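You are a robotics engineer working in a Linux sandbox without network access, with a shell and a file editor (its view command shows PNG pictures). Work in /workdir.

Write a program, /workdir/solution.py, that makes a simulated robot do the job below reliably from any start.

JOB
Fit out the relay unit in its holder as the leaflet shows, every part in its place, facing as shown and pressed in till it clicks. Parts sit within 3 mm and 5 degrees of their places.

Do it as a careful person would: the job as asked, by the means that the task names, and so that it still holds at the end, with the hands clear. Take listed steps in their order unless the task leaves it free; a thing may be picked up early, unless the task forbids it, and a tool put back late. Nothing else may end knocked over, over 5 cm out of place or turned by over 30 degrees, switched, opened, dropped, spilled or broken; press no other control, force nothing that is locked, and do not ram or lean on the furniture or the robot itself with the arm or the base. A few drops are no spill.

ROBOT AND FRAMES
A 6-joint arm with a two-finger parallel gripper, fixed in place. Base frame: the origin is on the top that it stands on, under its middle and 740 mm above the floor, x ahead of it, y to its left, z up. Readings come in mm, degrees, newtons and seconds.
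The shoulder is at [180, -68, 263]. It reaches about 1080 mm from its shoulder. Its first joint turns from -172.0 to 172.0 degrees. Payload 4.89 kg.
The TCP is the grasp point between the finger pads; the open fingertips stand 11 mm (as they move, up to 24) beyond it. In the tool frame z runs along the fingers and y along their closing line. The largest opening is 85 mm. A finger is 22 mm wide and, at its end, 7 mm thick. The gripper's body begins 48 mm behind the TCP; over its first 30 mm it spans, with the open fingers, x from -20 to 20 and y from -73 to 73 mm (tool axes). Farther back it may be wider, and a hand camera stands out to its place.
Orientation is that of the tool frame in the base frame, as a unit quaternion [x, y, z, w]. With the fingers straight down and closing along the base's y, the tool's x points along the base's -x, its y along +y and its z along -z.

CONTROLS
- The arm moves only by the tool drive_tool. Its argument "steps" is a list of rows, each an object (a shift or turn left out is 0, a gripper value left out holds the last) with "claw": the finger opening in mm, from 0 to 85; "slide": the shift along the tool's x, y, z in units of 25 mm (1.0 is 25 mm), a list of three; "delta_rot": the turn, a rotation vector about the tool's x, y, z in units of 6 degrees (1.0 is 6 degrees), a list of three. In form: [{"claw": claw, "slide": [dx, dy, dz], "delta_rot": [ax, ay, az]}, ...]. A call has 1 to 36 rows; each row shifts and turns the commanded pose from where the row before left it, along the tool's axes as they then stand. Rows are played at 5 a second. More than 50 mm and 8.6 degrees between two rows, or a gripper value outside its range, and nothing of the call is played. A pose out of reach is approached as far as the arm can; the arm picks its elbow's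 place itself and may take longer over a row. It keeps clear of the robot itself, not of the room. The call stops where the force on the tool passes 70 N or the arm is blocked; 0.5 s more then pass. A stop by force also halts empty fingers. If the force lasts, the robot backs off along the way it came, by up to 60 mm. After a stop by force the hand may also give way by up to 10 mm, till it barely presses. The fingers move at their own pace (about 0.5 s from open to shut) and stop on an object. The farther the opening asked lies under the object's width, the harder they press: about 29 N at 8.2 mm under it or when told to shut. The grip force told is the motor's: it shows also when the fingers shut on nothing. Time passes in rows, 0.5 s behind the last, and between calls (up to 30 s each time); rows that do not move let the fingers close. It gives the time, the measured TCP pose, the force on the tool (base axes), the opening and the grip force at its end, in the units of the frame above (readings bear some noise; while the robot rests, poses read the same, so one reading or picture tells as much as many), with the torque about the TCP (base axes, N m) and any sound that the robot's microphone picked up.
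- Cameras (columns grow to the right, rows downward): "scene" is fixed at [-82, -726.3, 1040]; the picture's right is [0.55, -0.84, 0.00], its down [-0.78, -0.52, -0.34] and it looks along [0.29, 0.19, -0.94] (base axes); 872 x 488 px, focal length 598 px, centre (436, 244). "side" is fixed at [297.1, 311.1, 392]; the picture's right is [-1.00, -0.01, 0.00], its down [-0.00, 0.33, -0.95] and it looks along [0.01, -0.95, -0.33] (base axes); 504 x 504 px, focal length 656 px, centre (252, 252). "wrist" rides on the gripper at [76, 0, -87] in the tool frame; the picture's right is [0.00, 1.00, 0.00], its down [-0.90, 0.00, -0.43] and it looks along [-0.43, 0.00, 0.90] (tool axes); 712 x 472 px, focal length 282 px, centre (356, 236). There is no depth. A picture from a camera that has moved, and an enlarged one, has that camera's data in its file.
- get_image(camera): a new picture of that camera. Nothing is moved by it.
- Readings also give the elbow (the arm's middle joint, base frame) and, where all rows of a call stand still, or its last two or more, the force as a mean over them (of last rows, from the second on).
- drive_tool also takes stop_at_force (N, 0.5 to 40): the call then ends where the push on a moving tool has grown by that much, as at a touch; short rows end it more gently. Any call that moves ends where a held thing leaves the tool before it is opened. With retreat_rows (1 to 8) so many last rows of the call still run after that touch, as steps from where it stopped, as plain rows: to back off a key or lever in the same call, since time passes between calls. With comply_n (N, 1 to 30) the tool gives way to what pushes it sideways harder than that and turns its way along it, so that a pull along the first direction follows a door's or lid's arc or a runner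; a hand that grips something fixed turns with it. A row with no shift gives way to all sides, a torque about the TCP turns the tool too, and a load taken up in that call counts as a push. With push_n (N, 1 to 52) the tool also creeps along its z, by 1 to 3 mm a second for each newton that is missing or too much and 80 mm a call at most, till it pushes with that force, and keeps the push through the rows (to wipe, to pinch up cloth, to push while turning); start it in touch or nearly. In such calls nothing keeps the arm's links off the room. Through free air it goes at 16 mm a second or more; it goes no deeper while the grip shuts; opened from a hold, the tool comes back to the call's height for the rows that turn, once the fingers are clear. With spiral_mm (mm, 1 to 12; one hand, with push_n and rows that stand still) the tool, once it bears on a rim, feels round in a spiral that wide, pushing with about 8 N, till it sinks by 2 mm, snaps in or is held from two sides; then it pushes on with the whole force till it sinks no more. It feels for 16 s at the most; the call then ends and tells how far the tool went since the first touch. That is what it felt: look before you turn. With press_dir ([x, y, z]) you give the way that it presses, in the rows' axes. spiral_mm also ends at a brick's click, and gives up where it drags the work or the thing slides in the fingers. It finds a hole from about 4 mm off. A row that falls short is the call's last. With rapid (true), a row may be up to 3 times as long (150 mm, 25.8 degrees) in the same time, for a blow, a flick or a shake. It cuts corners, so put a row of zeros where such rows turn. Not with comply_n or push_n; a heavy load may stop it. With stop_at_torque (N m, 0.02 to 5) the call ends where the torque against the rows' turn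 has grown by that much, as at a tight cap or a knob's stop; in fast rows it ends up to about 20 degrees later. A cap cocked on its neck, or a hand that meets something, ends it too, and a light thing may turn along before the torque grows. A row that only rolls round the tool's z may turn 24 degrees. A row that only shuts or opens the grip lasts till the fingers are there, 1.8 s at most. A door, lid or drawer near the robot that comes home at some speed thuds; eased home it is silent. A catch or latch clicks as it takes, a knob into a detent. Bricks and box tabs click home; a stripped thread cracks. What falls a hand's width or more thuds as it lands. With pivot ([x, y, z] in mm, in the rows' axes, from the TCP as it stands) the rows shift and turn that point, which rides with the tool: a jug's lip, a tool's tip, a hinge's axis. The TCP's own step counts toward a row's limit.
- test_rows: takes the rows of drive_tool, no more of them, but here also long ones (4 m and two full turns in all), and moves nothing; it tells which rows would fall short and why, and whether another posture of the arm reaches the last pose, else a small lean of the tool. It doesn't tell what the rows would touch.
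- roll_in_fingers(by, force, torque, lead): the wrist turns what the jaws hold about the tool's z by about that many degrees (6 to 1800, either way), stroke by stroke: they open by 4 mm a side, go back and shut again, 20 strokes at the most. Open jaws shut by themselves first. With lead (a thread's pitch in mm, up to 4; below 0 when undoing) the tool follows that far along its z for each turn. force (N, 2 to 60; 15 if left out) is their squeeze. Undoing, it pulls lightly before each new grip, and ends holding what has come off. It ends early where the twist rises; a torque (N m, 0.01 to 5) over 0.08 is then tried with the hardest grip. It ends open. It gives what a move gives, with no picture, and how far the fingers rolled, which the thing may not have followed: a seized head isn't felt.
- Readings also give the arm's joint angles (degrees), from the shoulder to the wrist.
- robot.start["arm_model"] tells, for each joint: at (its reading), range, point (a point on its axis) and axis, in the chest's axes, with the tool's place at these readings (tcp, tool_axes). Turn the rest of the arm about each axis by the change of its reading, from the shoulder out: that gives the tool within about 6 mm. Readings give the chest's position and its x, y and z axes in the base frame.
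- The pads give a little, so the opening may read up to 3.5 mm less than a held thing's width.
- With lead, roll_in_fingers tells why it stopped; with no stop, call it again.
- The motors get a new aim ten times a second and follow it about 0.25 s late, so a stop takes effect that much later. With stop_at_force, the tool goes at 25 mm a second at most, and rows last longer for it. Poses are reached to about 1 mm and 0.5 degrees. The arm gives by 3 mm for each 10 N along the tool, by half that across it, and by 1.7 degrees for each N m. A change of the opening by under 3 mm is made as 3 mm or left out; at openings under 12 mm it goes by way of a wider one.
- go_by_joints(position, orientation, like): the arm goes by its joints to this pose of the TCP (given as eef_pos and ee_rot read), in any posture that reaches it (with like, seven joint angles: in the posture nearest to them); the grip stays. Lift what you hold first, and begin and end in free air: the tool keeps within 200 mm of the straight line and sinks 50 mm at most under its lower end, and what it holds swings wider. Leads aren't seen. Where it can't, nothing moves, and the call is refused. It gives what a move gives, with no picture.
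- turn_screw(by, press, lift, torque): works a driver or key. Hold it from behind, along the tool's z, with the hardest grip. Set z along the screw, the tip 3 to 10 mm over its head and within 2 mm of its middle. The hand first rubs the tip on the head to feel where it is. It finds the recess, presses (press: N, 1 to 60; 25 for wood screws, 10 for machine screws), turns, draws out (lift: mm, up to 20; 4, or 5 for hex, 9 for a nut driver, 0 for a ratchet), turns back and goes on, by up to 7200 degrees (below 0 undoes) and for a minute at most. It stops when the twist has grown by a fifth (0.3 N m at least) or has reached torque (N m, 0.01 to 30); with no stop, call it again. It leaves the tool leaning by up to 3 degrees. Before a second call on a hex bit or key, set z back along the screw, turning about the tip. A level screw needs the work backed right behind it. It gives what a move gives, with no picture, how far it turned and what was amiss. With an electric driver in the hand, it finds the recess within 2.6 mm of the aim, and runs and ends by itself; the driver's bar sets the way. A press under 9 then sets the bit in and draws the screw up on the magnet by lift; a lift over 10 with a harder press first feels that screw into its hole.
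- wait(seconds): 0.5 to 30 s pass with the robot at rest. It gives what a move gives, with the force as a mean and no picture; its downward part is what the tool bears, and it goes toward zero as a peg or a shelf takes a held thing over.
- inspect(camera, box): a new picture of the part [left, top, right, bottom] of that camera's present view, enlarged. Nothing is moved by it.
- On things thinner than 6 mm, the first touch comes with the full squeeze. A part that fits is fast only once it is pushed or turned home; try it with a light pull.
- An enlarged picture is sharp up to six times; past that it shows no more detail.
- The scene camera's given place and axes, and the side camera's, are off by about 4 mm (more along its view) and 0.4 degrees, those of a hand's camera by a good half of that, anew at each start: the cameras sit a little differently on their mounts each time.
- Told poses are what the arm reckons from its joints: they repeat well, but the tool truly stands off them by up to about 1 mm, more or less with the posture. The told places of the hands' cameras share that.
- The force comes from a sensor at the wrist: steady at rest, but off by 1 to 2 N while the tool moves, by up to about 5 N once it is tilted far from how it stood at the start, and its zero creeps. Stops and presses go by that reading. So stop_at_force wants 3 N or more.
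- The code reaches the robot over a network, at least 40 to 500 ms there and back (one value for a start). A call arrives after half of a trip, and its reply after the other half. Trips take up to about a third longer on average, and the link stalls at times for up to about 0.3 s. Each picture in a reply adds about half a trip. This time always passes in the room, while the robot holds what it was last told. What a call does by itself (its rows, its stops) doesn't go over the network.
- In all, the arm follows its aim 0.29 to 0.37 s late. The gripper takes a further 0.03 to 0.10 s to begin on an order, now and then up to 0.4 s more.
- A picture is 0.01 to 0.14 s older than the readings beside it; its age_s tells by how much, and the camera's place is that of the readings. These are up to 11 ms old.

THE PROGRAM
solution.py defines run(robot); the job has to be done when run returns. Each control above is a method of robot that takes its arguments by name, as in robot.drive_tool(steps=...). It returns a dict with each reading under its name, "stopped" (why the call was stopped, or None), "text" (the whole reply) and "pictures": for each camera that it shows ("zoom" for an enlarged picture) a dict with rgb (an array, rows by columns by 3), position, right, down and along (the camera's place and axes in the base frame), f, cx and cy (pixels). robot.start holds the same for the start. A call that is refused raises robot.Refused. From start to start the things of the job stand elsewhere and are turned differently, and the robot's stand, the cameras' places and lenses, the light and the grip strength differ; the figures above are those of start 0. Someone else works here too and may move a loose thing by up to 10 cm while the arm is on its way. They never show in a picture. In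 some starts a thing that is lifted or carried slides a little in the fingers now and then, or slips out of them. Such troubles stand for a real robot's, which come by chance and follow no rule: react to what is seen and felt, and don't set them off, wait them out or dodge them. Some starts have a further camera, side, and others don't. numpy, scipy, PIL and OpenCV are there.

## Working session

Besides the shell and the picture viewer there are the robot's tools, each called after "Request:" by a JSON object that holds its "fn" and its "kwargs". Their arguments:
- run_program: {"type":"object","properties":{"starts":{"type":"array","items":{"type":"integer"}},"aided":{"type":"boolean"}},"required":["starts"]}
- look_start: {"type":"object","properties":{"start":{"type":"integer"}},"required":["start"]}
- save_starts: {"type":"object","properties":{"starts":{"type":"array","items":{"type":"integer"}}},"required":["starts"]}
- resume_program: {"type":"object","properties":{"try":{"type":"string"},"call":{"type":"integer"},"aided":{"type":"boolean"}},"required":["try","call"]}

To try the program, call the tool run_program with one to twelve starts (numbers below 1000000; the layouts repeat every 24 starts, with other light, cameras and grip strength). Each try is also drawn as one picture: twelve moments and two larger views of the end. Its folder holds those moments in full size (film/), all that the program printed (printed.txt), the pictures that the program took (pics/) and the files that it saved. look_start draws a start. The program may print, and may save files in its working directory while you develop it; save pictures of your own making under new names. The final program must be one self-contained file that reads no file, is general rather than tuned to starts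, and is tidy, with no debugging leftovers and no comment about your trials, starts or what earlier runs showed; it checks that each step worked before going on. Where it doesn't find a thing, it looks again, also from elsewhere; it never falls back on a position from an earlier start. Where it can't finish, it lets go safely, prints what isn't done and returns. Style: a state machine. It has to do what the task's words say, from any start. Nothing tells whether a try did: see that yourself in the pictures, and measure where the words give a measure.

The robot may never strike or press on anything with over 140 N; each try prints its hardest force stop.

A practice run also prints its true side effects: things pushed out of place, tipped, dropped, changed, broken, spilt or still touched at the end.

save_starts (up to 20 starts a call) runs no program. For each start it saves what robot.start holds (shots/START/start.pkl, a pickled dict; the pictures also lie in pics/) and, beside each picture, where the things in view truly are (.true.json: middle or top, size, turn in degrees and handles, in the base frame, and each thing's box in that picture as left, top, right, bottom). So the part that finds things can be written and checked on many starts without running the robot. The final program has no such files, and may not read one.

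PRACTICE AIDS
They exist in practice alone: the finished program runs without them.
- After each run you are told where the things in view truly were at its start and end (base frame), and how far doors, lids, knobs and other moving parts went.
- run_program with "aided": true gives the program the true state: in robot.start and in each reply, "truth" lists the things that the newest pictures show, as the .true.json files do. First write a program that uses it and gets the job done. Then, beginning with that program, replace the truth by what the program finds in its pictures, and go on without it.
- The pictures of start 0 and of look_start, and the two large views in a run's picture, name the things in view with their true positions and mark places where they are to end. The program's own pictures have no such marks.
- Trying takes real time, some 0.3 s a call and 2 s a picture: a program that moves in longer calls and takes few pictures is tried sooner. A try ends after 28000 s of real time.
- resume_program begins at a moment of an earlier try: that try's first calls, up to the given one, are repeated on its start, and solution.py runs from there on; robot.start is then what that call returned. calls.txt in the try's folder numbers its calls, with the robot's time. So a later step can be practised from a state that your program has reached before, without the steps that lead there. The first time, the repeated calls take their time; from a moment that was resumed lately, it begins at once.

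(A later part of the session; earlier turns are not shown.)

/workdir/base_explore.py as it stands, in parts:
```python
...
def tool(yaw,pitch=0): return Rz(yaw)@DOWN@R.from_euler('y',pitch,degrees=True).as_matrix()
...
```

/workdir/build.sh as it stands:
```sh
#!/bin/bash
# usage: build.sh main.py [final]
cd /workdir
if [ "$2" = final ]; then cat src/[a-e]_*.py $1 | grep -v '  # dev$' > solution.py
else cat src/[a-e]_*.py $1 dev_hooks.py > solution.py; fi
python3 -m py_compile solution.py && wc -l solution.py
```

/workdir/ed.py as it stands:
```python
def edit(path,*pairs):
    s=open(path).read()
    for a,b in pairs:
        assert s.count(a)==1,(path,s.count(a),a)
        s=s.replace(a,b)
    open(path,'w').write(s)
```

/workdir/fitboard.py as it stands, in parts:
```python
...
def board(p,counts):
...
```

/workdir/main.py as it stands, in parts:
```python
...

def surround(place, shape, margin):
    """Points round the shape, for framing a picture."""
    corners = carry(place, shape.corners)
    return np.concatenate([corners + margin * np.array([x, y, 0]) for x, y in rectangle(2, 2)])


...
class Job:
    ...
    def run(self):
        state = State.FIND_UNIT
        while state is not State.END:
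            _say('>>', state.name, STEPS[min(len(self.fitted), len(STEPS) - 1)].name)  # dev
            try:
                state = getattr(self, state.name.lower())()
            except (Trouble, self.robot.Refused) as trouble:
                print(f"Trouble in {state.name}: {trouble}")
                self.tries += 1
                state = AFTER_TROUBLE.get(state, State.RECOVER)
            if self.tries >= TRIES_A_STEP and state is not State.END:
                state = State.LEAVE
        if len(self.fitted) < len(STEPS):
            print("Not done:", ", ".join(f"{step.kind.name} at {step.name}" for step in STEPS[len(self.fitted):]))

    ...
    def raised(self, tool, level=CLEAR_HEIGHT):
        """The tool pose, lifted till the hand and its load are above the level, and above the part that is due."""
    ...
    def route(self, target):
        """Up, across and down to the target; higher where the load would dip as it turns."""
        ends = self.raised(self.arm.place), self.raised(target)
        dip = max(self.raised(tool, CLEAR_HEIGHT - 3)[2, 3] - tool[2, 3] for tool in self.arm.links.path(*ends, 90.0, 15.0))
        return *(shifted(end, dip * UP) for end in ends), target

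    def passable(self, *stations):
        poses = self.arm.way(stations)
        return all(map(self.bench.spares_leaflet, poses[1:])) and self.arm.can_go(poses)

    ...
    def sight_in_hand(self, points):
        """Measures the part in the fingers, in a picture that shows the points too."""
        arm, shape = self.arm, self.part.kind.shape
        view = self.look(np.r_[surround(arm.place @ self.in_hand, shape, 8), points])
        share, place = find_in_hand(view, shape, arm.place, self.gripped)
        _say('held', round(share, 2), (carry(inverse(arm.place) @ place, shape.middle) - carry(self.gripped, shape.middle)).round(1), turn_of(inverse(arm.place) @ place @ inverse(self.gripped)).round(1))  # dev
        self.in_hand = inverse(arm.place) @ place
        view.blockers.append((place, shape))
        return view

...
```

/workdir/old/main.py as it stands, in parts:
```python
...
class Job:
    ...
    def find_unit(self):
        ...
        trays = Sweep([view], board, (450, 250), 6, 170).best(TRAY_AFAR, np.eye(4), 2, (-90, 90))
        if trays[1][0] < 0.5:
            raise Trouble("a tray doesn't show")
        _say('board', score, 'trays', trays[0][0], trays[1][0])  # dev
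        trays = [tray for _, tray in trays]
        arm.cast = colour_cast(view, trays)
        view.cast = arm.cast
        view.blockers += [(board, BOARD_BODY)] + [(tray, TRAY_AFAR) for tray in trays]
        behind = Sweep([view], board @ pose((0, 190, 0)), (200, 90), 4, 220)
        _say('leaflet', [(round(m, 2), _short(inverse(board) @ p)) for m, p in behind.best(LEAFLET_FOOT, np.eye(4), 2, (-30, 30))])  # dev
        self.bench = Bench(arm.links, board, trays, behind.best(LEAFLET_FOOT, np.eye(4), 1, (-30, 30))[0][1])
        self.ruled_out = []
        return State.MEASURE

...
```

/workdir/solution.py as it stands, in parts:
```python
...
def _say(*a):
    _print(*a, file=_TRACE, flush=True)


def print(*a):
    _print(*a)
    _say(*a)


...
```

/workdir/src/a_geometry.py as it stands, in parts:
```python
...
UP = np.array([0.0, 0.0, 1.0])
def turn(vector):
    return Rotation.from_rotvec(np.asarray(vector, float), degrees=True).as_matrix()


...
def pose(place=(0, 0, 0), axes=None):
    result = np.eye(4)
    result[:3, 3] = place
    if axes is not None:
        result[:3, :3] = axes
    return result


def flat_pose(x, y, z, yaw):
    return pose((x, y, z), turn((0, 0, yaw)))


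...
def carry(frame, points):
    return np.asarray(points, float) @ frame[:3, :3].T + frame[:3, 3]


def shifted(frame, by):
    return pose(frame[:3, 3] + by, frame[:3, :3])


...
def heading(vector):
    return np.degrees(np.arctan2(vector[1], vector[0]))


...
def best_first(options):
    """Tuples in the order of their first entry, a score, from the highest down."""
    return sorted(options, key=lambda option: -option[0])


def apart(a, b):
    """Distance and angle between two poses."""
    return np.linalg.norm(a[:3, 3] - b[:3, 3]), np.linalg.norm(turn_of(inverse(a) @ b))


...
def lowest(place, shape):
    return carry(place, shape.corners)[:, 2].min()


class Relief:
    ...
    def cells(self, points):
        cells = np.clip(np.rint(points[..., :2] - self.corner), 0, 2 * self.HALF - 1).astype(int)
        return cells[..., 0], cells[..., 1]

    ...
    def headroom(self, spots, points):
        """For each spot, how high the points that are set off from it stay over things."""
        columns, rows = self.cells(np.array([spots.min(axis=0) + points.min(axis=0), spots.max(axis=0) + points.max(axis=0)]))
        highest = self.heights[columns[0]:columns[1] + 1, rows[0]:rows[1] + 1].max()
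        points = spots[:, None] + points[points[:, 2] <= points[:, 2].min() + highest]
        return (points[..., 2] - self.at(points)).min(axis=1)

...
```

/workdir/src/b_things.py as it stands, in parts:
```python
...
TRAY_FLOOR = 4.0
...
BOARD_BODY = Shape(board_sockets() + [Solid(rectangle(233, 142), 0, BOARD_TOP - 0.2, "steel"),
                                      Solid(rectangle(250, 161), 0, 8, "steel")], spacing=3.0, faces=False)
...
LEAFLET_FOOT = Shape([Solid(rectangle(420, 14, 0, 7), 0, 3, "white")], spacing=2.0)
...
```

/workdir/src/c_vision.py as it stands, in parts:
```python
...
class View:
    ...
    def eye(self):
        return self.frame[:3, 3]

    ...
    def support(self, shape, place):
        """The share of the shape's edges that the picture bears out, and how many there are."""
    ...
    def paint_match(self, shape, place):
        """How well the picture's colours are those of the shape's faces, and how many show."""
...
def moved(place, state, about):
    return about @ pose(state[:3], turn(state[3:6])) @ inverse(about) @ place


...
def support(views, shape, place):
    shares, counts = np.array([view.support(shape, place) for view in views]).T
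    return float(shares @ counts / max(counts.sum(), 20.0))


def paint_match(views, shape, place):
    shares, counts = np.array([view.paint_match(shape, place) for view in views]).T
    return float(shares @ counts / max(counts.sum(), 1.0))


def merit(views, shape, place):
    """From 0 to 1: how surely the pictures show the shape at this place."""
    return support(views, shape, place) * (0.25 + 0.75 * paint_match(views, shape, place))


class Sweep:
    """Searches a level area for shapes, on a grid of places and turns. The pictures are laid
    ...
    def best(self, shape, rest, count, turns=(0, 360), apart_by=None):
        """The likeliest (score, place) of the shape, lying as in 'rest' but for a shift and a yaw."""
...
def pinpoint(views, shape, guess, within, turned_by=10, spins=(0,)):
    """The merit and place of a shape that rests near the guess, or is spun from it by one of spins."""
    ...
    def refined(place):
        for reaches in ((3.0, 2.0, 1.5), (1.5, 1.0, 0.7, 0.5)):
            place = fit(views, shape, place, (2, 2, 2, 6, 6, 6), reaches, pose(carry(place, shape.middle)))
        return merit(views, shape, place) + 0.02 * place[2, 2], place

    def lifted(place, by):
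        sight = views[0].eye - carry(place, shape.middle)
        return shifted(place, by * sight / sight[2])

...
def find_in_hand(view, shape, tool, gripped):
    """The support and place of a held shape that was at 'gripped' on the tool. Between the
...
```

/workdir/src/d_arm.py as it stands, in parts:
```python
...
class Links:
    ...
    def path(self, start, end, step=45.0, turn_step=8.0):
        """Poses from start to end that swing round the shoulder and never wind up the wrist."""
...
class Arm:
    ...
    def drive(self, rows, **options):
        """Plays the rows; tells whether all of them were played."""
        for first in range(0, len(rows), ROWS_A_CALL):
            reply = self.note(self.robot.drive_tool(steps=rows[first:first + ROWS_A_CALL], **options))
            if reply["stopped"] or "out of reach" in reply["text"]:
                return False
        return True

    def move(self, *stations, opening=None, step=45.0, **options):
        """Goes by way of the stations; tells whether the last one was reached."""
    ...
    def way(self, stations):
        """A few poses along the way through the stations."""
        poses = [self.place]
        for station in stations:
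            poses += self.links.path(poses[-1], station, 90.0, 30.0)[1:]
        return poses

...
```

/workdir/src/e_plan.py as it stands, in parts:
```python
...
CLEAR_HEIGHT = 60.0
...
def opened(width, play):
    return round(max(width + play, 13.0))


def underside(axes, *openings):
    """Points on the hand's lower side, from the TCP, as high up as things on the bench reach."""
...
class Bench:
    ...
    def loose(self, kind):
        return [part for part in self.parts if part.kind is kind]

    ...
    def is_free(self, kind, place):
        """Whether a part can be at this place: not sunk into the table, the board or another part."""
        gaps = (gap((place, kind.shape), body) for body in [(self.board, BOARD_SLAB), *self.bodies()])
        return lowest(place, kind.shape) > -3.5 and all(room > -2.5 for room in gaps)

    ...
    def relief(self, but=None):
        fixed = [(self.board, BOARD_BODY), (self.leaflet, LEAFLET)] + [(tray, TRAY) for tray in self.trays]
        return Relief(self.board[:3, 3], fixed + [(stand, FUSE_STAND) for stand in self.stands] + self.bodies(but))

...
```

```bash
cd /workdir && cat src/c_vision.py
```

```text
# --------------------------------------------------------------------------------------
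# Pictures, and fitting a shape to their edges
# --------------------------------------------------------------------------------------

EDGE_NOISE = 0.3

# Each paint: its tints from palest to fullest as (log R/G, log B/G), the scatter about them,
# and its least and greatest brightness as a log ratio to the picture's bright parts.
# Those of the tinted guard are the table's, a tray's and the board's, seen through it.
PAINTS = {
    "orange": ((0.22, -0.14), (0.52, -0.45), (0.68, -1.40), 0.10, -1.3, 1.0),
    "red": ((0.35, -0.02), (1.70, -0.20), 0.14, -1.7, 1.0),
    "yellow": ((0.12, -0.45), (0.21, -2.20), 0.12, -1.6, 1.0),
    "green": ((-0.22, -0.16), (-1.10, -0.75), 0.10, -1.6, 1.0),
    "blue": ((-0.10, 0.21), (-0.40, 0.52), (-0.90, 0.66), 0.10, -1.7, 1.0),
    "cream": ((0.00, -0.04), (0.05, -0.13), 0.045, -0.7, 1.0),
    "tinted": ((-0.19, 0.15), (-0.07, 0.02), (-0.50, -0.24), 0.04, -0.85, 0.4),
    "grey": ((0.00, 0.01), (-0.04, 0.06), 0.05, -1.6, -0.1),
    "steel": ((0.00, 0.00), (-0.16, 0.06), 0.07, -2.0, 1.0),
    "white": ((0.00, 0.00), (0.02, -0.06), 0.09, -0.5, 1.0),
    "black": ((0.00, 0.00), (-0.05, 0.05), 0.15, -4.0, -0.9),
}


def camera_pose(picture):
    axes = np.c_[picture["right"], picture["down"], picture["along"]]
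    return pose(picture["position"], Rotation.from_matrix(axes).as_matrix())


def sample(image, pixels):
    x, y = (np.atleast_2d(pixels[..., k] - 0.5).astype(np.float32) for k in (0, 1))
    values = cv2.remap(image, x, y, cv2.INTER_LINEAR, borderMode=cv2.BORDER_REPLICATE)
    return values.reshape(pixels.shape[:-1] + image.shape[2:])


def tint(colours):
    logs = np.log(colours.astype(np.float32) + 8)
    return logs[..., ::2] - logs[..., 1:2]


def palest_tint(rgb):
    """A guess at a camera's colour cast: the tint of the palest parts of its picture."""
    colours = rgb[::3, ::3].reshape(-1, 3)
    ranks = np.argsort(colours.min(axis=1))
    return np.median(tint(colours[ranks[int(0.85 * len(ranks)):int(0.98 * len(ranks))]]), axis=0)


class View:
    """A picture and its camera. blockers are (place, shape) that may hide what is sought."""

    def __init__(self, picture, mount=None, cast=None, blockers=()):
        self.rgb = picture["rgb"]
        self.cast = palest_tint(self.rgb) if cast is None else cast
        self.bright = np.log(np.percentile(self.rgb[::3, ::3].max(axis=2), 90) + 8.0)
        self.tone = cv2.GaussianBlur(np.sqrt(self.rgb.astype(np.float32) + 4), (0, 0), 0.8)
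        grain = np.median(np.linalg.norm(self.tone[::3, 2::3] - self.tone[::3, :-2:3], axis=2))
        self.faint = max(0.2, 3 * grain)
        self.told = camera_pose(picture)
        self.frame = self.told if mount is None else self.told @ mount
        self.focal, self.centre = picture["f"], np.array([picture["cx"], picture["cy"]], float)
        self.size = np.array(self.rgb.shape[1::-1], float)
        self.blockers = list(blockers)

    @property
    def eye(self):
        return self.frame[:3, 3]

    def local(self, points):
        return (points - self.eye) @ self.frame[:3, :3]

    def project(self, points):
        local = self.local(points)
        return local[..., :2] / np.maximum(local[..., 2:], 1e-3) * self.focal + self.centre

    def shows(self, points, margin=0.8):
        """Which points lie in the picture and behind no blocker."""
        pixels = self.project(points)
        result = np.all((pixels > 4) & (pixels < self.size - 4), axis=1)
        for place, shape in self.blockers:
            back = inverse(place)
            eye, near = carry(back, self.eye), carry(back, points)
            for solid in shape.solids:
                if solid.depth(eye) < -margin:
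                    result &= ~solid.hides(eye, near, margin)
        return result

    def clear(self):
        """A mask of the picture, 255 where no blocker stands."""
        mask = np.full(self.rgb.shape[:2], 255, np.uint8)
        for place, shape in self.blockers:
            for solid in shape.solids:
                corners = carry(place, solid.corners)
                if self.local(corners)[:, 2].min() > 5:
                    cv2.fillConvexPoly(mask, cv2.convexHull(self.project(corners).astype(np.int32)), 0)
        return mask

    def likeness(self, colours, paint):
        """How much each colour looks like the paint, from 0 to 1. The tint of an overexposed spot says little."""
        *shades, scatter, darkest, brightest = PAINTS[paint]
        tints, light, off = tint(colours) - self.cast, np.log(colours.max(axis=-1) + 8.0) - self.bright, np.inf
        scatter = np.where(colours.max(axis=-1) > 245, max(scatter, 0.11), scatter)
        for pale, full in zip(shades, shades[1:]):
            span = np.subtract(full, pale)
            nearest = pale + np.clip((tints - pale) @ span / (span @ span), 0, 1)[..., None] * span
            allowed = scatter * (1 + np.linalg.norm(nearest - shades[0], axis=-1))
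            off = np.minimum(off, np.linalg.norm(tints - nearest, axis=-1) / allowed)
        beyond = np.maximum(np.maximum(darkest - light, light - brightest), 0) / 0.15
        return np.exp(-0.5 * (off ** 2 + beyond ** 2)).astype(np.float32)

    def edge_samples(self, shape, place):
        """Places, picture normals and weights of the shape's edge samples in this picture."""
        index, points, outline = shape.seen_edges(carry(inverse(place), self.eye))
        points, runs = carry(place, points), shape.runs[index] @ place[:3, :3].T
        runs = unit(self.project(points + 0.1 * runs) - self.project(points))
        weights = np.where(outline | (shape.owners[index] < 0), 1.0, 0.3) * np.where(shape.faint[index], 0.2, 1.0)
        keep = self.shows(points)
        return points[keep], np.c_[-runs[:, 1], runs[:, 0]][keep], weights[keep]

    def edge_misses(self, shape, place, reach):
        """For each edge sample: its place, the way that moves it across its edge in the picture,
        how far it lies off the picture's nearest edge (mm), that edge's strength, and a weight."""
        points, normals, weights = self.edge_samples(shape, place)
        if not len(points):
            return points, points, weights, weights, weights
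        local, pixels = self.local(points), self.project(points)
        scale = self.focal / local[:, 2]
        span = max(2.0, reach * np.median(scale))
        steps = np.arange(-span - 1.5, span + 1.6, 0.5)
        line = pixels[:, None] + normals[:, None] * steps[None, :, None]
        runs = np.c_[normals[:, 1], -normals[:, 0]][:, None]
        profile = sum(sample(self.tone, line + runs * shift) for shift in (-2, 0, 2)) / 3
        slope, steps = np.linalg.norm(profile[:, 4:] - profile[:, :-4], axis=2), steps[3:-3]
        before, here, after = slope[:, :-2], slope[:, 1:-1], slope[:, 2:]
        peak = (here >= before) & (here > after) & (here > self.faint)
        merit = peak * np.minimum(here, 1.5) * np.exp(-0.5 * (steps / (0.6 * span)) ** 2)
        best = np.arange(len(points)), merit.argmax(axis=1)
        before, here, after = before[best], here[best], after[best]
        offset = steps[best[1]] + 0.25 * (before - after) / np.minimum(before - 2 * here + after, -1e-6)
        strength = np.where(merit[best] > 0, np.minimum(here, 1.0), 0.0)
        pulls = np.c_[normals, -np.sum(normals * local[:, :2], axis=1) / local[:, 2]] @ self.frame[:3, :3].T
        return points, pulls, np.where(strength > 0, -offset / scale, 0.0), strength, weights

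    def support(self, shape, place):
        """The share of the shape's edges that the picture bears out, and how many there are."""
        points, _, misses, strength, weights = self.edge_misses(shape, place, 0.6)
        if not len(points):
            return 0.0, 0.0
        allowed = np.maximum(0.3, 1.0 * self.local(points)[:, 2] / self.focal)
        borne = np.minimum(strength / (2 * self.faint), 1.0) * np.exp(-0.5 * (misses / allowed) ** 4)
        return np.average(borne, weights=weights), weights.sum()

    def paint_match(self, shape, place):
        """How well the picture's colours are those of the shape's faces, and how many show."""
        index = shape.seen_spots(carry(inverse(place), self.eye))
        index = index[self.shows(carry(place, shape.spots[index]))]
        if not len(index):
            return 0.0, 0.0
        colours, paints = sample(self.rgb, self.project(carry(place, shape.spots[index]))), shape.paints[index]
        groups = [self.likeness(colours[paints == paint], paint) for paint in np.unique(paints)]
        return np.average([g.mean() for g in groups], weights=[len(g) ** 0.5 for g in groups]), len(index)


def motion_rows(points, pulls, about):
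    """How each miss grows with a shift (mm) and a turn (degrees) in the frame 'about'."""
    levers = np.radians(np.cross(points - about[:3, 3], pulls))
    return np.c_[pulls @ about[:3, :3], levers @ about[:3, :3]]


def robust_step(rows, misses, weights, state, spread, reach):
    """The step that best cancels the misses, while the state keeps within its spread of zero."""
    step = np.zeros(len(state))
    for _ in range(5):
        trust = weights / (1 + ((misses + rows @ step) / (0.3 * reach)) ** 2) / EDGE_NOISE ** 2
        normal = rows.T @ (rows * trust[:, None]) + np.diag(spread ** -2.0)
        step = -np.linalg.solve(normal, rows.T @ (trust * misses) + state / spread ** 2)
    return step


def moved(place, state, about):
    return about @ pose(state[:3], turn(state[3:6])) @ inverse(about) @ place


def fit(views, shape, place, spread, reaches, about=None):
    """The place near the given one where the shape's edges best meet those of the pictures.
    spread says how far it may be off, along and about the axes of 'about' (or its own)."""
    about = place if about is None else about
    state, spread = np.zeros(6), np.array(spread, float)
    for reach in reaches:
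        found = [view.edge_misses(shape, moved(place, state, about), reach) for view in views]
        points, pulls, misses, strength, weights = (np.concatenate(column) for column in zip(*found))
        rows = motion_rows(points, pulls, shifted(about, about[:3, :3] @ state[:3]))
        state += robust_step(rows, misses, strength * weights, state, spread, reach)
    return moved(place, state, about)


def support(views, shape, place):
    shares, counts = np.array([view.support(shape, place) for view in views]).T
    return float(shares @ counts / max(counts.sum(), 20.0))


def paint_match(views, shape, place):
    shares, counts = np.array([view.paint_match(shape, place) for view in views]).T
    return float(shares @ counts / max(counts.sum(), 1.0))


def merit(views, shape, place):
    """From 0 to 1: how surely the pictures show the shape at this place."""
    return support(views, shape, place) * (0.25 + 0.75 * paint_match(views, shape, place))


class Sweep:
    """Searches a level area for shapes, on a grid of places and turns. The pictures are laid
    onto the level of each edge and face that a shape shows from above."""

    DIRECTIONS = 8

    def __init__(self, views, centre, half_size, cell, reach):
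        self.views, self.centre, self.cell = views, centre, cell
        self.inner = np.ceil(np.array(half_size) / cell).astype(int)
        self.border = int(reach / cell) + 2
        self.size = 2 * (self.inner + self.border) + 1
        self.maps, self.soft = {}, {}
        for view, fineness in product(views, (1, 2)):
            blur = 0.4 * cell / fineness * view.focal / np.linalg.norm(view.eye - centre[:3, 3])
            self.soft[view, fineness] = cv2.GaussianBlur(np.dstack([view.rgb, view.clear()]), (0, 0), max(blur, 0.5))

    def laid(self, view, level, fineness):
        """The picture and the mask of what it shows, on the grid at this level."""
        step = self.cell / fineness
        corner = -(self.inner + self.border) * self.cell
        size = tuple(int(n) for n in self.size * fineness)
        origin = view.local(carry(self.centre, (*corner, 0)) * (1, 1, 0) + UP * level * self.cell)
        axes = view.frame[:3, :3].T @ self.centre[:3, :2] * step
        lens = np.array([[view.focal, 0, view.centre[0] - 0.5], [0, view.focal, view.centre[1] - 0.5], [0, 0, 1]])
        laid = cv2.warpPerspective(self.soft[view, fineness], lens @ np.c_[axes, origin], size, flags=cv2.INTER_LINEAR | cv2.WARP_INVERSE_MAP)
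        return laid[..., :3], cv2.erode(laid[..., 3], np.ones((3, 3))) > 250

    def blend(self, layers):
        total = sum(layer * shown for layer, shown in layers)
        count = sum(shown.astype(np.float32) for _, shown in layers)
        return np.where(count > 0, total / np.maximum(count, 1), 0.2).astype(np.float32)

    def edge_maps(self, level):
        if level not in self.maps:
            layers = []
            for view in self.views:
                colours, shown = self.laid(view, level, 2)
                tone = np.sqrt(colours.astype(np.float32) + 4)
                dx, dy = cv2.Sobel(tone, -1, 1, 0, scale=0.25), cv2.Sobel(tone, -1, 0, 1, scale=0.25)
                xx, xy, yy = ((a * b).sum(axis=2) for a, b in ((dx, dx), (dx, dy), (dy, dy)))
                slope = np.sqrt(xx + yy)
                strength, doubled = slope ** 2 / (slope ** 2 + 0.5), np.arctan2(2 * xy, xx - yy)
                responses = [strength * np.maximum(np.cos(doubled - 2 * np.pi * k / self.DIRECTIONS), 0) ** 2
                             for k in range(self.DIRECTIONS)]
                layers.append((np.array([cv2.dilate(r, np.ones((3, 3)))[::2, ::2] for r in responses]), shown[::2, ::2]))
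            self.maps[level] = self.blend(layers)
        return self.maps[level]

    def paint_map(self, level, paint):
        if (level, paint) not in self.maps:
            layers = [self.laid(view, level, 1) for view in self.views]
            self.maps[level, paint] = self.blend([(view.likeness(colours, paint), shown)
                                                  for view, (colours, shown) in zip(self.views, layers)])
        return self.maps[level, paint]

    def mean_over(self, points, maps):
        """For each place on the grid, the mean of the maps at the points set off from it."""
        width, height = 2 * self.inner + 1
        total = np.zeros((height, width), np.float32)
        for (x, y), layer in zip(np.rint(points[:, :2] / self.cell).astype(int) + self.border, maps):
            total += layer[y:y + height, x:x + width]
        return total / len(points)

    def best(self, shape, rest, count, turns=(0, 360), apart_by=None):
        """The likeliest (score, place) of the shape, lying as in 'rest' but for a shift and a yaw."""
        above = carry(inverse(rest), carry(rest, shape.middle) + 3000 * UP)
        index, points, _ = shape.seen_edges(above)
        points, runs = carry(rest, points), shape.runs[index] @ rest[:3, :3].T
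        level = np.flatnonzero((np.abs(runs[:, 2]) < 0.65) & ~shape.faint[index])
        level = level[::1 + len(level) // 90]
        points, runs = points[level], runs[level]
        index = shape.seen_spots(above)
        index = index[::1 + len(index) // 90]
        spots = carry(rest, shape.spots[index])
        edges = [self.edge_maps(round(z / self.cell)) for z in points[:, 2]]
        paints = [self.paint_map(round(z / self.cell), paint) for z, paint in zip(spots[:, 2], shape.paints[index])]
        scores, yaws = 0.0, 0.0
        for yaw in np.arange(*turns, min(10.0, np.degrees(1.5 * self.cell / shape.radius))):
            spin = turn((0, 0, yaw))
            normals = np.rint((heading(spin @ runs.T) + 90) * self.DIRECTIONS / 180).astype(int) % self.DIRECTIONS
            score = self.mean_over(points @ spin.T, [maps[k] for maps, k in zip(edges, normals)])
            score *= 0.25 + 0.75 * self.mean_over(spots @ spin.T, paints)
            scores, yaws = np.maximum(score, scores), np.where(score > scores, yaw, yaws)
        found = []
        for _ in range(count):
            row, column = np.unravel_index(scores.argmax(), scores.shape)
            x, y = (np.array([column, row]) - self.inner) * self.cell
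            place = self.centre @ flat_pose(x, y, -self.centre[2, 3], yaws[row, column]) @ rest
            found.append((float(scores[row, column]), place))
            cv2.circle(scores, (int(column), int(row)), int((apart_by or 0.5 * shape.radius) / self.cell), 0, -1)
        return found


def best_fit(views, shape, guesses):
    """The merit and place of the best of the fits that begin at these guesses of a resting shape."""
    places = [fit(views, shape, guess, (1.5, 1.5, 0.4, 0.3, 0.3, 3), (1.0, 0.7, 0.5), pose(carry(guess, shape.middle)))
              for guess in guesses]
    return best_first((merit(views, shape, place), place) for place in places)[0]


def polish(views, shape, place):
    """Fits anew from a little aside while that does better, as fins and holes also match one pitch off."""
    score, steps = merit(views, shape, place), np.kron([[-4], [-2], [2], [4]], np.eye(3)[:2])
    while True:
        better, nearby = best_fit(views, shape, [place @ pose(step) for step in steps])
        if better < score + 0.03:
            return score, place
        score, place = better, nearby


def pinpoint(views, shape, guess, within, turned_by=10, spins=(0,)):
    """The merit and place of a shape that rests near the guess, or is spun from it by one of spins."""
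    middle = carry(guess, shape.middle) * (1, 1, 0)
    sweep = Sweep(views, pose(middle), (within, within), max(0.8, shape.radius / 50), 1.1 * shape.radius)
    roughs = [rough for spin in spins
              for _, rough in sweep.best(shape, shifted(guess, -middle), 3, (spin - turned_by, spin + turned_by), 2.0)]
    return best_fit(views, shape, [guess] + roughs)


def locate(views, kind, near):
    """The (merit, place) that a part may have within 20 mm of a point on its floor, however it lies or
    leans, the best first. The first picture, from above, gives likely turns; the others tell its height."""
    def refined(place):
        for reaches in ((3.0, 2.0, 1.5), (1.5, 1.0, 0.7, 0.5)):
            place = fit(views, shape, place, (2, 2, 2, 6, 6, 6), reaches, pose(carry(place, shape.middle)))
        return merit(views, shape, place) + 0.02 * place[2, 2], place

    def lifted(place, by):
        sight = views[0].eye - carry(place, shape.middle)
        return shifted(place, by * sight / sight[2])

    shape, steps, guesses, found = kind.shape, np.arange(70) + 0.5, [], []
    sweep = Sweep(views[:1], pose(near * (1, 1, 0)), (20, 20), max(1.0, shape.radius / 25), 1.1 * shape.radius)
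    tilts = [turn((np.degrees(np.arccos(1 - 2 * step / len(steps))), 0, 0)) @ turn((0, 0, 137.5 * step)) for step in steps]
    for axes in [rest[:3, :3] for rest in [kind.upright, *kind.rests]] + tilts:
        centred = pose(-axes @ shape.middle, axes)
        guesses += sweep.best(shape, shifted(centred, (near[2] - lowest(centred, shape)) * UP), 1)
    for _, guess in best_first(guesses)[:24]:
        places = [lifted(guess, height - lowest(guess, shape)) for height in range(-2, 50, 2)]
        found.append(refined(max(places, key=lambda place: merit(views[1:], shape, place) + 0.3 * paint_match(views[1:], shape, place))))
    leans = np.degrees(5 / shape.radius) * np.kron([[-2], [-1], [1], [2]], np.eye(3)[:2])
    score = -1.0
    while best_first(found)[0][0] > score + 0.02:
        score, best = best_first(found)[0]
        others = [moved(best, np.r_[0, 0, 0, lean], pose(carry(best, shape.middle), turn((0, 0, heading(best[:3, 0]))))) for lean in leans]
        found += [refined(lifted(place, by)) for place in others for by in (-6, 0, 6)] + [refined(best @ flip) for flip in kind.flips]
    return best_first(found)


def nought_side(view, place):
    """On which side of a fuse's top the nought of its rating stands: 1 for its right, -1 for
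    its left, and 0 where the picture doesn't tell."""
    x, y = np.meshgrid(np.arange(-45, 46) / 10, np.arange(-26, 27) / 10)
    top = carry(place, np.dstack([x, y, np.full(x.shape, 19.0)]))
    if unit(view.eye - top[26, 45]) @ place[:3, 2] < 0.35 or view.shows(top.reshape(-1, 3)).mean() < 0.8:
        return 0
    colours = sample(view.rgb, view.project(top)).astype(np.float32) + 4
    ink = colours.min(axis=2) / colours.max(axis=2)
    ring = (np.hypot(x / 1.6, y / 2.4) < 1) & (np.hypot(x / 0.65, y / 1.6) > 1)
    match = cv2.matchTemplate(ink, cv2.GaussianBlur(ring.astype(np.float32), (0, 0), 2)[6:-6, 28:-28], cv2.TM_CCOEFF_NORMED)
    left, right = match[:, :20].max(), match[:, -20:].max()
    return int(np.sign(right - left)) if max(left, right) > 0.55 and abs(right - left) > 0.15 else 0


def clutter(view, points):
    """How unevenly the picture looks along a grid of points; a bare table gives next to nothing."""
    if not view.shows(points.reshape(-1, 3)).all():
        return np.inf
    tone = sample(view.tone, view.project(points))
    return max(np.percentile(np.linalg.norm(np.diff(tone, axis=axis), axis=2), 99.5) for axis in (0, 1))


def find_in_hand(view, shape, tool, gripped):
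    """The support and place of a held shape that was at 'gripped' on the tool. Between the
    pads it may have sagged and tilted, and, less likely, have slid sideways."""
    closing = tool[:3, 1]
    level = unit(np.cross(closing, UP))
    pads = pose(carry(tool, (0, 0, 18)), np.c_[level, closing, np.cross(level, closing)])
    options = []
    for grid, enough in ((([0], range(0, 8), (0, -5, 5)), 0.55), ((range(-4, 5, 2), range(-2, 16, 2), range(-36, 37, 6)), 0)):
        for aside, sag, tilt in product(*grid):
            guess = moved(tool @ gripped, np.array([aside, 0, -sag, 0, tilt, 0]), pads)
            place = fit([view], shape, guess, (0.08, 0.7, 1.0, 0.7, 1.5, 1.5), (1.0, 0.6), pads)
            share = support([view], shape, place)
            options.append((share - 0.04 * abs(aside) - 0.004 * abs(sag) - 0.004 * abs(tilt), share, place))
        _, share, place = max(options, key=lambda option: option[0])
        if share > enough:
            break
    return share, place


def board_in(view, near):
    """Where the board seems to be in a picture whose camera may be off in any direction."""
    sweep = Sweep([view], near, (24, 24), 1.5, 110)
    roughs = [sweep.best(BOARD, pose(height * UP), 1, (-4, 4))[0][1] for height in range(-18, 19, 3)]
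    places = [fit([view], BOARD, rough, (3, 3, 4, 0.3, 0.3, 2), (2.0, 1.5, 1.0, 0.7)) for rough in roughs]
    return max(places, key=lambda place: support([view], BOARD, place))


def calibrate(views, board):
    """Fits the board's place and the hand camera's true seat together; returns both. Each
    picture also gets a small shift of its own, for the arm's error in that posture."""
    sightings = [board_in(view, board) for view in views]
    board = flat_pose(*sightings[0][:2, 3], 0, np.median([wrapped(heading(s[:3, 0]) - heading(board[:3, 0]))
                                                          for s in sightings]) + heading(board[:3, 0]))
    shifts = [carry(board, BOARD.middle) - carry(sighting, BOARD.middle) for sighting in sightings]
    state = np.r_[np.zeros(12), np.ravel(shifts)]
    spread = np.r_[10, 10, 0.7, 0.1, 0.1, 3, 3, 3, 3, 0.2, 0.2, 0.2, np.full(3 * len(views), 0.15)]
    for reach in (1.5, 1.0, 0.7, 0.5):
        place, mount, found = moved(board, state, board), pose(state[6:9], turn(state[9:12])), []
        for k, view in enumerate(views):
            view.frame = shifted(view.told @ mount, state[12 + 3 * k:15 + 3 * k])
            points, pulls, misses, strength, weights = view.edge_misses(BOARD, place, reach)
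            own = np.kron(np.eye(len(views))[k], -pulls)
            rows = np.c_[motion_rows(points, pulls, place), -motion_rows(points, pulls, view.frame), own]
            found.append((rows, misses, strength * weights))
        state += robust_step(*(np.concatenate(column) for column in zip(*found)), state, spread, reach)
    return moved(board, state, board), pose(state[6:9], turn(state[9:12]))


def colour_cast(view, trays):
    """The tint that the camera gives to the trays' plain grey."""
    spots = np.concatenate([carry(tray, TRAY_AFAR.spots[TRAY_AFAR.facing[:, 2] > 0.5]) for tray in trays])
    return np.median(tint(sample(view.rgb, view.project(spots[view.shows(spots)]))), axis=0)
```

```bash
cd /workdir && ./build.sh main.py final && cp solution.py /tmp/before.py && for f in src/*.py main.py; do awk -v f=$f 'length($0)>120 && $0 !~ /  # dev$/ {print f":"NR":"length($0)":"$0}' $f; done
```

```text
1902 solution.py
src/a_geometry.py:303:126:        columns, rows = self.cells(np.array([spots.min(axis=0) + points.min(axis=0), spots.max(axis=0) + points.max(axis=0)]))
src/b_things.py:72:126:    return Kind("processor module", shape, [(-19.85, 11.05), (-10.5, 10.5), (8.4, 17.1)], foot=[(-14, 14), (-5, 5), (0, 6.9)])
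src/b_things.py:136:128:BOARD_AFAR = Shape(board_sockets() + BOARD_SLAB.solids + [Solid(rectangle(228, 140), 0, BOARD_TOP - 0.2, "steel")], spacing=3.0)
src/c_vision.py:237:142:        laid = cv2.warpPerspective(self.soft[view, fineness], lens @ np.c_[axes, origin], size, flags=cv2.INTER_LINEAR | cv2.WARP_INVERSE_MAP)
src/c_vision.py:257:121:                layers.append((np.array([cv2.dilate(r, np.ones((3, 3)))[::2, ::2] for r in responses]), shown[::2, ::2]))
src/c_vision.py:346:123:    tilts = [turn((np.degrees(np.arccos(1 - 2 * step / len(steps))), 0, 0)) @ turn((0, 0, 137.5 * step)) for step in steps]
src/c_vision.py:352:137:        found.append(refined(max(places, key=lambda place: merit(views[1:], shape, place) + 0.3 * paint_match(views[1:], shape, place))))
src/c_vision.py:357:139:        others = [moved(best, np.r_[0, 0, 0, lean], pose(carry(best, shape.middle), turn((0, 0, heading(best[:3, 0]))))) for lean in leans]
src/c_vision.py:358:134:        found += [refined(lifted(place, by)) for place in others for by in (-6, 0, 6)] + [refined(best @ flip) for flip in kind.flips]
src/c_vision.py:372:124:    match = cv2.matchTemplate(ink, cv2.GaussianBlur(ring.astype(np.float32), (0, 0), 2)[6:-6, 28:-28], cv2.TM_CCOEFF_NORMED)
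src/c_vision.py:392:126:    for grid, enough in ((([0], range(0, 8), (0, -5, 5)), 0.55), ((range(-4, 5, 2), range(-2, 16, 2), range(-36, 37, 6)), 0)):
src/d_arm.py:189:137:        self.drive(list(rows), push_n=float(np.clip(force + self.idle_force, 1, 52)), press_dir=(-self.place[2, :3]).tolist(), **options)
src/e_plan.py:76:121:            depths = np.arange(min(face[:, 2].max() + 2 * rim, points[:, 2].min() + 18.5, stop), face[:, 2].min(), -0.75)
src/e_plan.py:184:129:        table = [np.concatenate([self.rate(place, hold, place is seat) for hold in self.holds], axis=1) for place in self.places]
src/e_plan.py:196:127:            fitting = np.isinf(costs) & (relief.headroom(spots, underside(axes, hold.width, opened(hold.width, play))) > below)
src/e_plan.py:246:127:            yield from ((tool, way[-1]) for cost, tool in sorted(tools, key=lambda option: option[0])[:3] if np.isfinite(cost))
main.py:102:124:        dip = max(self.raised(tool, CLEAR_HEIGHT - 3)[2, 3] - tool[2, 3] for tool in self.arm.links.path(*ends, 90.0, 15.0))
main.py:173:127:        _, leaflet = Sweep([view], board @ pose((0, 190, 0)), (200, 90), 4, 220).best(LEAFLET_FOOT, np.eye(4), 1, (-30, 30))[0]
main.py:212:131:        stands = [pinpoint(sweep.views, FUSE_STAND, sweep.best(FUSE_STAND, pose(TRAY_FLOOR * UP), 1)[0][1], 9) for sweep in sweeps]
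main.py:220:131:                            for score, rough in sweep.best(kind.shape, rest, 4) if score > 0.3 and self.bench.is_free(kind, rough))
main.py:221:121:        return best_first(pinpoint(sweep.views, kind.shape, rough, 9, spins=(0, 180)) for _, rough, sweep in roughs[:12])
main.py:244:127:        return [np.r_[carry(place, kind.shape.middle)[:2], lowest(place, kind.shape)] for score, place in found if score > 0.3]
main.py:287:122:        for self.part in sorted(bench.loose(kind), key=lambda part: (not part.stands, apart(part.place, bench.board)[0])):
main.py:303:126:                if not self.passable(*self.route(move.pick), self.raised(move.pick, 90), self.raised(move.put, 90), move.put):
main.py:345:126:        wishes = {} if part.stands else {"pitch": -40, "side": heading(part.place[:3, 2]) - heading(-self.bench.board[:3, 1])}
```

```bash
cd /workdir && PYTHONPATH=. python3 - <<'EOF'
from ed import edit
edit('src/a_geometry.py',
('''        columns, rows = self.cells(np.array([spots.min(axis=0) + points.min(axis=0), spots.max(axis=0) + points.max(axis=0)]))
''','''        low, high = spots.min(axis=0) + points.min(axis=0), spots.max(axis=0) + points.max(axis=0)
        columns, rows = self.cells(np.array([low, high]))
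'''))
edit('src/b_things.py',
('''(8.4, 17.1)], foot=[''','''(8.4, 17.1)],
                foot=['''),
('''BOARD_TOP - 0.2, "steel")], spacing=3.0)
BOARD_BODY''','''BOARD_TOP - 0.2, "steel")],
                   spacing=3.0)
BOARD_BODY'''))
edit('src/c_vision.py',
('''size, flags=cv2.INTER_LINEAR''','''size,
                                   flags=cv2.INTER_LINEAR'''),
('''                layers.append((np.array([cv2.dilate(r, np.ones((3, 3)))[::2, ::2] for r in responses]), shown[::2, ::2]))
''','''                coarse = np.array([cv2.dilate(response, np.ones((3, 3)))[::2, ::2] for response in responses])
                layers.append((coarse, shown[::2, ::2]))
'''),
('''        return shifted(place, by * sight / sight[2])

    shape, steps, guesses, found = kind.shape, np.arange(70) + 0.5, [], []
''','''        return shifted(place, by * sight / sight[2])

    def merit_aslant(place):
        return merit(views[1:], shape, place) + 0.3 * paint_match(views[1:], shape, place)

    shape, steps, guesses, found = kind.shape, np.arange(70) + 0.5, [], []
'''),
('''@ turn((0, 0, 137.5 * step)) for step in steps]''','''@ turn((0, 0, 137.5 * step))
             for step in steps]'''),
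('''        found.append(refined(max(places, key=lambda place: merit(views[1:], shape, place) + 0.3 * paint_match(views[1:], shape, place))))
''','''        found.append(refined(max(places, key=merit_aslant)))
'''),
('''        others = [moved(best, np.r_[0, 0, 0, lean], pose(carry(best, shape.middle), turn((0, 0, heading(best[:3, 0]))))) for lean in leans]
        found += [refined(lifted(place, by)) for place in others for by in (-6, 0, 6)] + [refined(best @ flip) for flip in kind.flips]
''','''        about = flat_pose(*carry(best, shape.middle), heading(best[:3, 0]))
        found += [refined(lifted(moved(best, np.r_[0, 0, 0, lean], about), by)) for lean in leans for by in (-6, 0, 6)]
        found += [refined(best @ flip) for flip in kind.flips]
'''),
('''    match = cv2.matchTemplate(ink, cv2.GaussianBlur(ring.astype(np.float32), (0, 0), 2)[6:-6, 28:-28], cv2.TM_CCOEFF_NORMED)
''','''    nought = cv2.GaussianBlur(ring.astype(np.float32), (0, 0), 2)[6:-6, 28:-28]
    match = cv2.matchTemplate(ink, nought, cv2.TM_CCOEFF_NORMED)
'''),
('''    """The support and place of a held shape that was at 'gripped' on the tool. Between the
    pads it may have sagged and tilted, and, less likely, have slid sideways."""''',
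'''    """The place of a held shape that was at 'gripped' on the tool. Between the pads it may
    have sagged and tilted, and, less likely, have slid sideways."""'''),
('''    options = []
    for grid, enough in ((([0], range(0, 8), (0, -5, 5)), 0.55), ((range(-4, 5, 2), range(-2, 16, 2), range(-36, 37, 6)), 0)):
''','''    narrow, wide = ([0], range(0, 8), (0, -5, 5)), (range(-4, 5, 2), range(-2, 16, 2), range(-36, 37, 6))
    options = []
    for grid in (narrow, wide):
'''),
('''        if share > enough:
            break
    return share, place
''','''        if share > 0.55:
            break
    return place
'''))
edit('src/d_arm.py',
('''        self.drive(list(rows), push_n=float(np.clip(force + self.idle_force, 1, 52)), press_dir=(-self.place[2, :3]).tolist(), **options)
''','''        reading = float(np.clip(force + self.idle_force, 1, 52))
        self.drive(list(rows), push_n=reading, press_dir=(-self.place[2, :3]).tolist(), **options)
'''))
edit('src/e_plan.py',
('''            depths = np.arange(min(face[:, 2].max() + 2 * rim, points[:, 2].min() + 18.5, stop), face[:, 2].min(), -0.75)
''','''            deepest = min(face[:, 2].max() + 2 * rim, points[:, 2].min() + 18.5, stop)
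            depths = np.arange(deepest, face[:, 2].min(), -0.75)
'''),
('''for hold in self.holds], axis=1) for place in self.places]''','''for hold in self.holds], axis=1)
                 for place in self.places]'''),
('''            fitting = np.isinf(costs) & (relief.headroom(spots, underside(axes, hold.width, opened(hold.width, play))) > below)
''','''            room = relief.headroom(spots, underside(axes, hold.width, opened(hold.width, play)))
            fitting = np.isinf(costs) & (room > below)
'''),
('''            yield from ((tool, way[-1]) for cost, tool in sorted(tools, key=lambda option: option[0])[:3] if np.isfinite(cost))
''','''            tools.sort(key=lambda option: option[0])
            yield from ((tool, way[-1]) for cost, tool in tools[:3] if np.isfinite(cost))
'''))
edit('main.py',
('''        dip = max(self.raised(tool, CLEAR_HEIGHT - 3)[2, 3] - tool[2, 3] for tool in self.arm.links.path(*ends, 90.0, 15.0))
''','''        across = self.arm.links.path(*ends, 90.0, 15.0)
        dip = max(self.raised(tool, CLEAR_HEIGHT - 3)[2, 3] - tool[2, 3] for tool in across)
'''),
('''        _, leaflet = Sweep([view], board @ pose((0, 190, 0)), (200, 90), 4, 220).best(LEAFLET_FOOT, np.eye(4), 1, (-30, 30))[0]
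''','''        behind = Sweep([view], board @ pose((0, 190, 0)), (200, 90), 4, 220)
        _, leaflet = behind.best(LEAFLET_FOOT, np.eye(4), 1, (-30, 30))[0]
'''),
('''pose(TRAY_FLOOR * UP), 1)[0][1], 9) for sweep in sweeps]''','''pose(TRAY_FLOOR * UP), 1)[0][1], 9)
                  for sweep in sweeps]'''),
('''sweep.best(kind.shape, rest, 4) if score > 0.3 and self.bench.is_free(kind, rough))
        return best_first(pinpoint(sweep.views, kind.shape, rough, 9, spins=(0, 180)) for _, rough, sweep in roughs[:12])
''','''sweep.best(kind.shape, rest, 4)
                            if score > 0.3 and self.bench.is_free(kind, rough))[:12]
        return best_first(pinpoint(sweep.views, kind.shape, rough, 9, spins=(0, 180)) for _, rough, sweep in roughs)
'''),
('''lowest(place, kind.shape)] for score, place in found if score > 0.3]''','''lowest(place, kind.shape)]
                for score, place in found if score > 0.3]'''),
('''        for self.part in sorted(bench.loose(kind), key=lambda part: (not part.stands, apart(part.place, bench.board)[0])):
''','''        parts = sorted(bench.loose(kind), key=lambda part: (not part.stands, apart(part.place, bench.board)[0]))
        for self.part in parts:
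'''),
('''                if not self.passable(*self.route(move.pick), self.raised(move.pick, 90), self.raised(move.put, 90), move.put):
''','''                over = self.raised(move.pick, 90), self.raised(move.put, 90)
                if not self.passable(*self.route(move.pick), *over, move.put):
'''),
('''        wishes = {} if part.stands else {"pitch": -40, "side": heading(part.place[:3, 2]) - heading(-self.bench.board[:3, 1])}
''','''        top_side = heading(part.place[:3, 2]) - heading(-self.bench.board[:3, 1])
        wishes = {} if part.stands else {"pitch": -40, "side": top_side}
'''),
('''        share, place = find_in_hand(view, shape, arm.place, self.gripped)
        _say('held', round(share, 2),''','''        place = find_in_hand(view, shape, arm.place, self.gripped)
        _say('held', round(support([view], shape, place), 2),'''),
('''            except (Trouble, self.robot.Refused) as trouble:
''','''            except (Trouble, self.robot.Refused, *UNREADABLE) as trouble:
'''),
('''

def surround(place, shape, margin):''','''
# What comes of computing on a picture in which there is nothing to go by.
UNREADABLE = ValueError, IndexError, ZeroDivisionError, cv2.error


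def surround(place, shape, margin):'''))
EOF
./build.sh main.py final && python3 chk.py && awk 'length($0)>120' solution.py; python3 -m pyflakes solution.py 2>&1 | head; diff <(python3 -c "import ast;print(ast.unparse(ast.parse(open('/tmp/before.py').read())))") <(python3 -c "import ast;print(ast.unparse(ast.parse(open('solution.py').read())))") | grep '^>' | cut -c1-170
```

```text
1930 solution.py
once: [] []
long []
[] []
python3.13: No module named pyflakes
>         low, high = (spots.min(axis=0) + points.min(axis=0), spots.max(axis=0) + points.max(axis=0))
>         columns, rows = self.cells(np.array([low, high]))
>                 coarse = np.array([cv2.dilate(response, np.ones((3, 3)))[::2, ::2] for response in responses])
>                 layers.append((coarse, shown[::2, ::2]))
> 
>     def merit_aslant(place):
>         return merit(views[1:], shape, place) + 0.3 * paint_match(views[1:], shape, place)
>         found.append(refined(max(places, key=merit_aslant)))
>         about = flat_pose(*carry(best, shape.middle), heading(best[:3, 0]))
>         found += [refined(lifted(moved(best, np.r_[0, 0, 0, lean], about), by)) for lean in leans for by in (-6, 0, 6)]
>         found += [refined(best @ flip) for flip in kind.flips]
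>     nought = cv2.GaussianBlur(ring.astype(np.float32), (0, 0), 2)[6:-6, 28:-28]
>     match = cv2.matchTemplate(ink, nought, cv2.TM_CCOEFF_NORMED)
>     """The place of a held shape that was at 'gripped' on the tool. Between the pads it may
>     have sagged and tilted, and, less likely, have slid sideways."""
>     narrow, wide = (([0], range(0, 8), (0, -5, 5)), (range(-4, 5, 2), range(-2, 16, 2), range(-36, 37, 6)))
>     for grid in (narrow, wide):
>         if share > 0.55:
>     return place
>         reading = float(np.clip(force + self.idle_force, 1, 52))
>         self.drive(list(rows), push_n=reading, press_dir=(-self.place[2, :3]).tolist(), **options)
>             deepest = min(face[:, 2].max() + 2 * rim, points[:, 2].min() + 18.5, stop)
>             depths = np.arange(deepest, face[:, 2].min(), -0.75)
>             room = relief.headroom(spots, underside(axes, hold.width, opened(hold.width, play)))
>             fitting = np.isinf(costs) & (room > below)
>             tools.sort(key=lambda option: option[0])
>             yield from ((tool, way[-1]) for cost, tool in tools[:3] if np.isfinite(cost))
> UNREADABLE = (ValueError, IndexError, ZeroDivisionError, cv2.error)
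>             except (Trouble, self.robot.Refused, *UNREADABLE) as trouble:
>         across = self.arm.links.path(*ends, 90.0, 15.0)
>         dip = max((self.raised(tool, CLEAR_HEIGHT - 3)[2, 3] - tool[2, 3] for tool in across))
>         behind = Sweep([view], board @ pose((0, 190, 0)), (200, 90), 4, 220)
>         _, leaflet = behind.best(LEAFLET_FOOT, np.eye(4), 1, (-30, 30))[0]
>         roughs = best_first(((score, rough, sweep) for sweep, rest in product(sweeps, rests) for score, rough in sweep.best(kind.shape, rest, 4) if score > 0.3 and self
>         return best_first((pinpoint(sweep.views, kind.shape, rough, 9, spins=(0, 180)) for _, rough, sweep in roughs))
>         parts = sorted(bench.loose(kind), key=lambda part: (not part.stands, apart(part.place, bench.board)[0]))
>         for self.part in parts:
>                 over = (self.raised(move.pick, 90), self.raised(move.put, 90))
>                 if not self.passable(*self.route(move.pick), *over, move.put):
>         top_side = heading(part.place[:3, 2]) - heading(-self.bench.board[:3, 1])
>         wishes = {} if part.stands else {'pitch': -40, 'side': top_side}
>         place = find_in_hand(view, shape, arm.place, self.gripped)
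```

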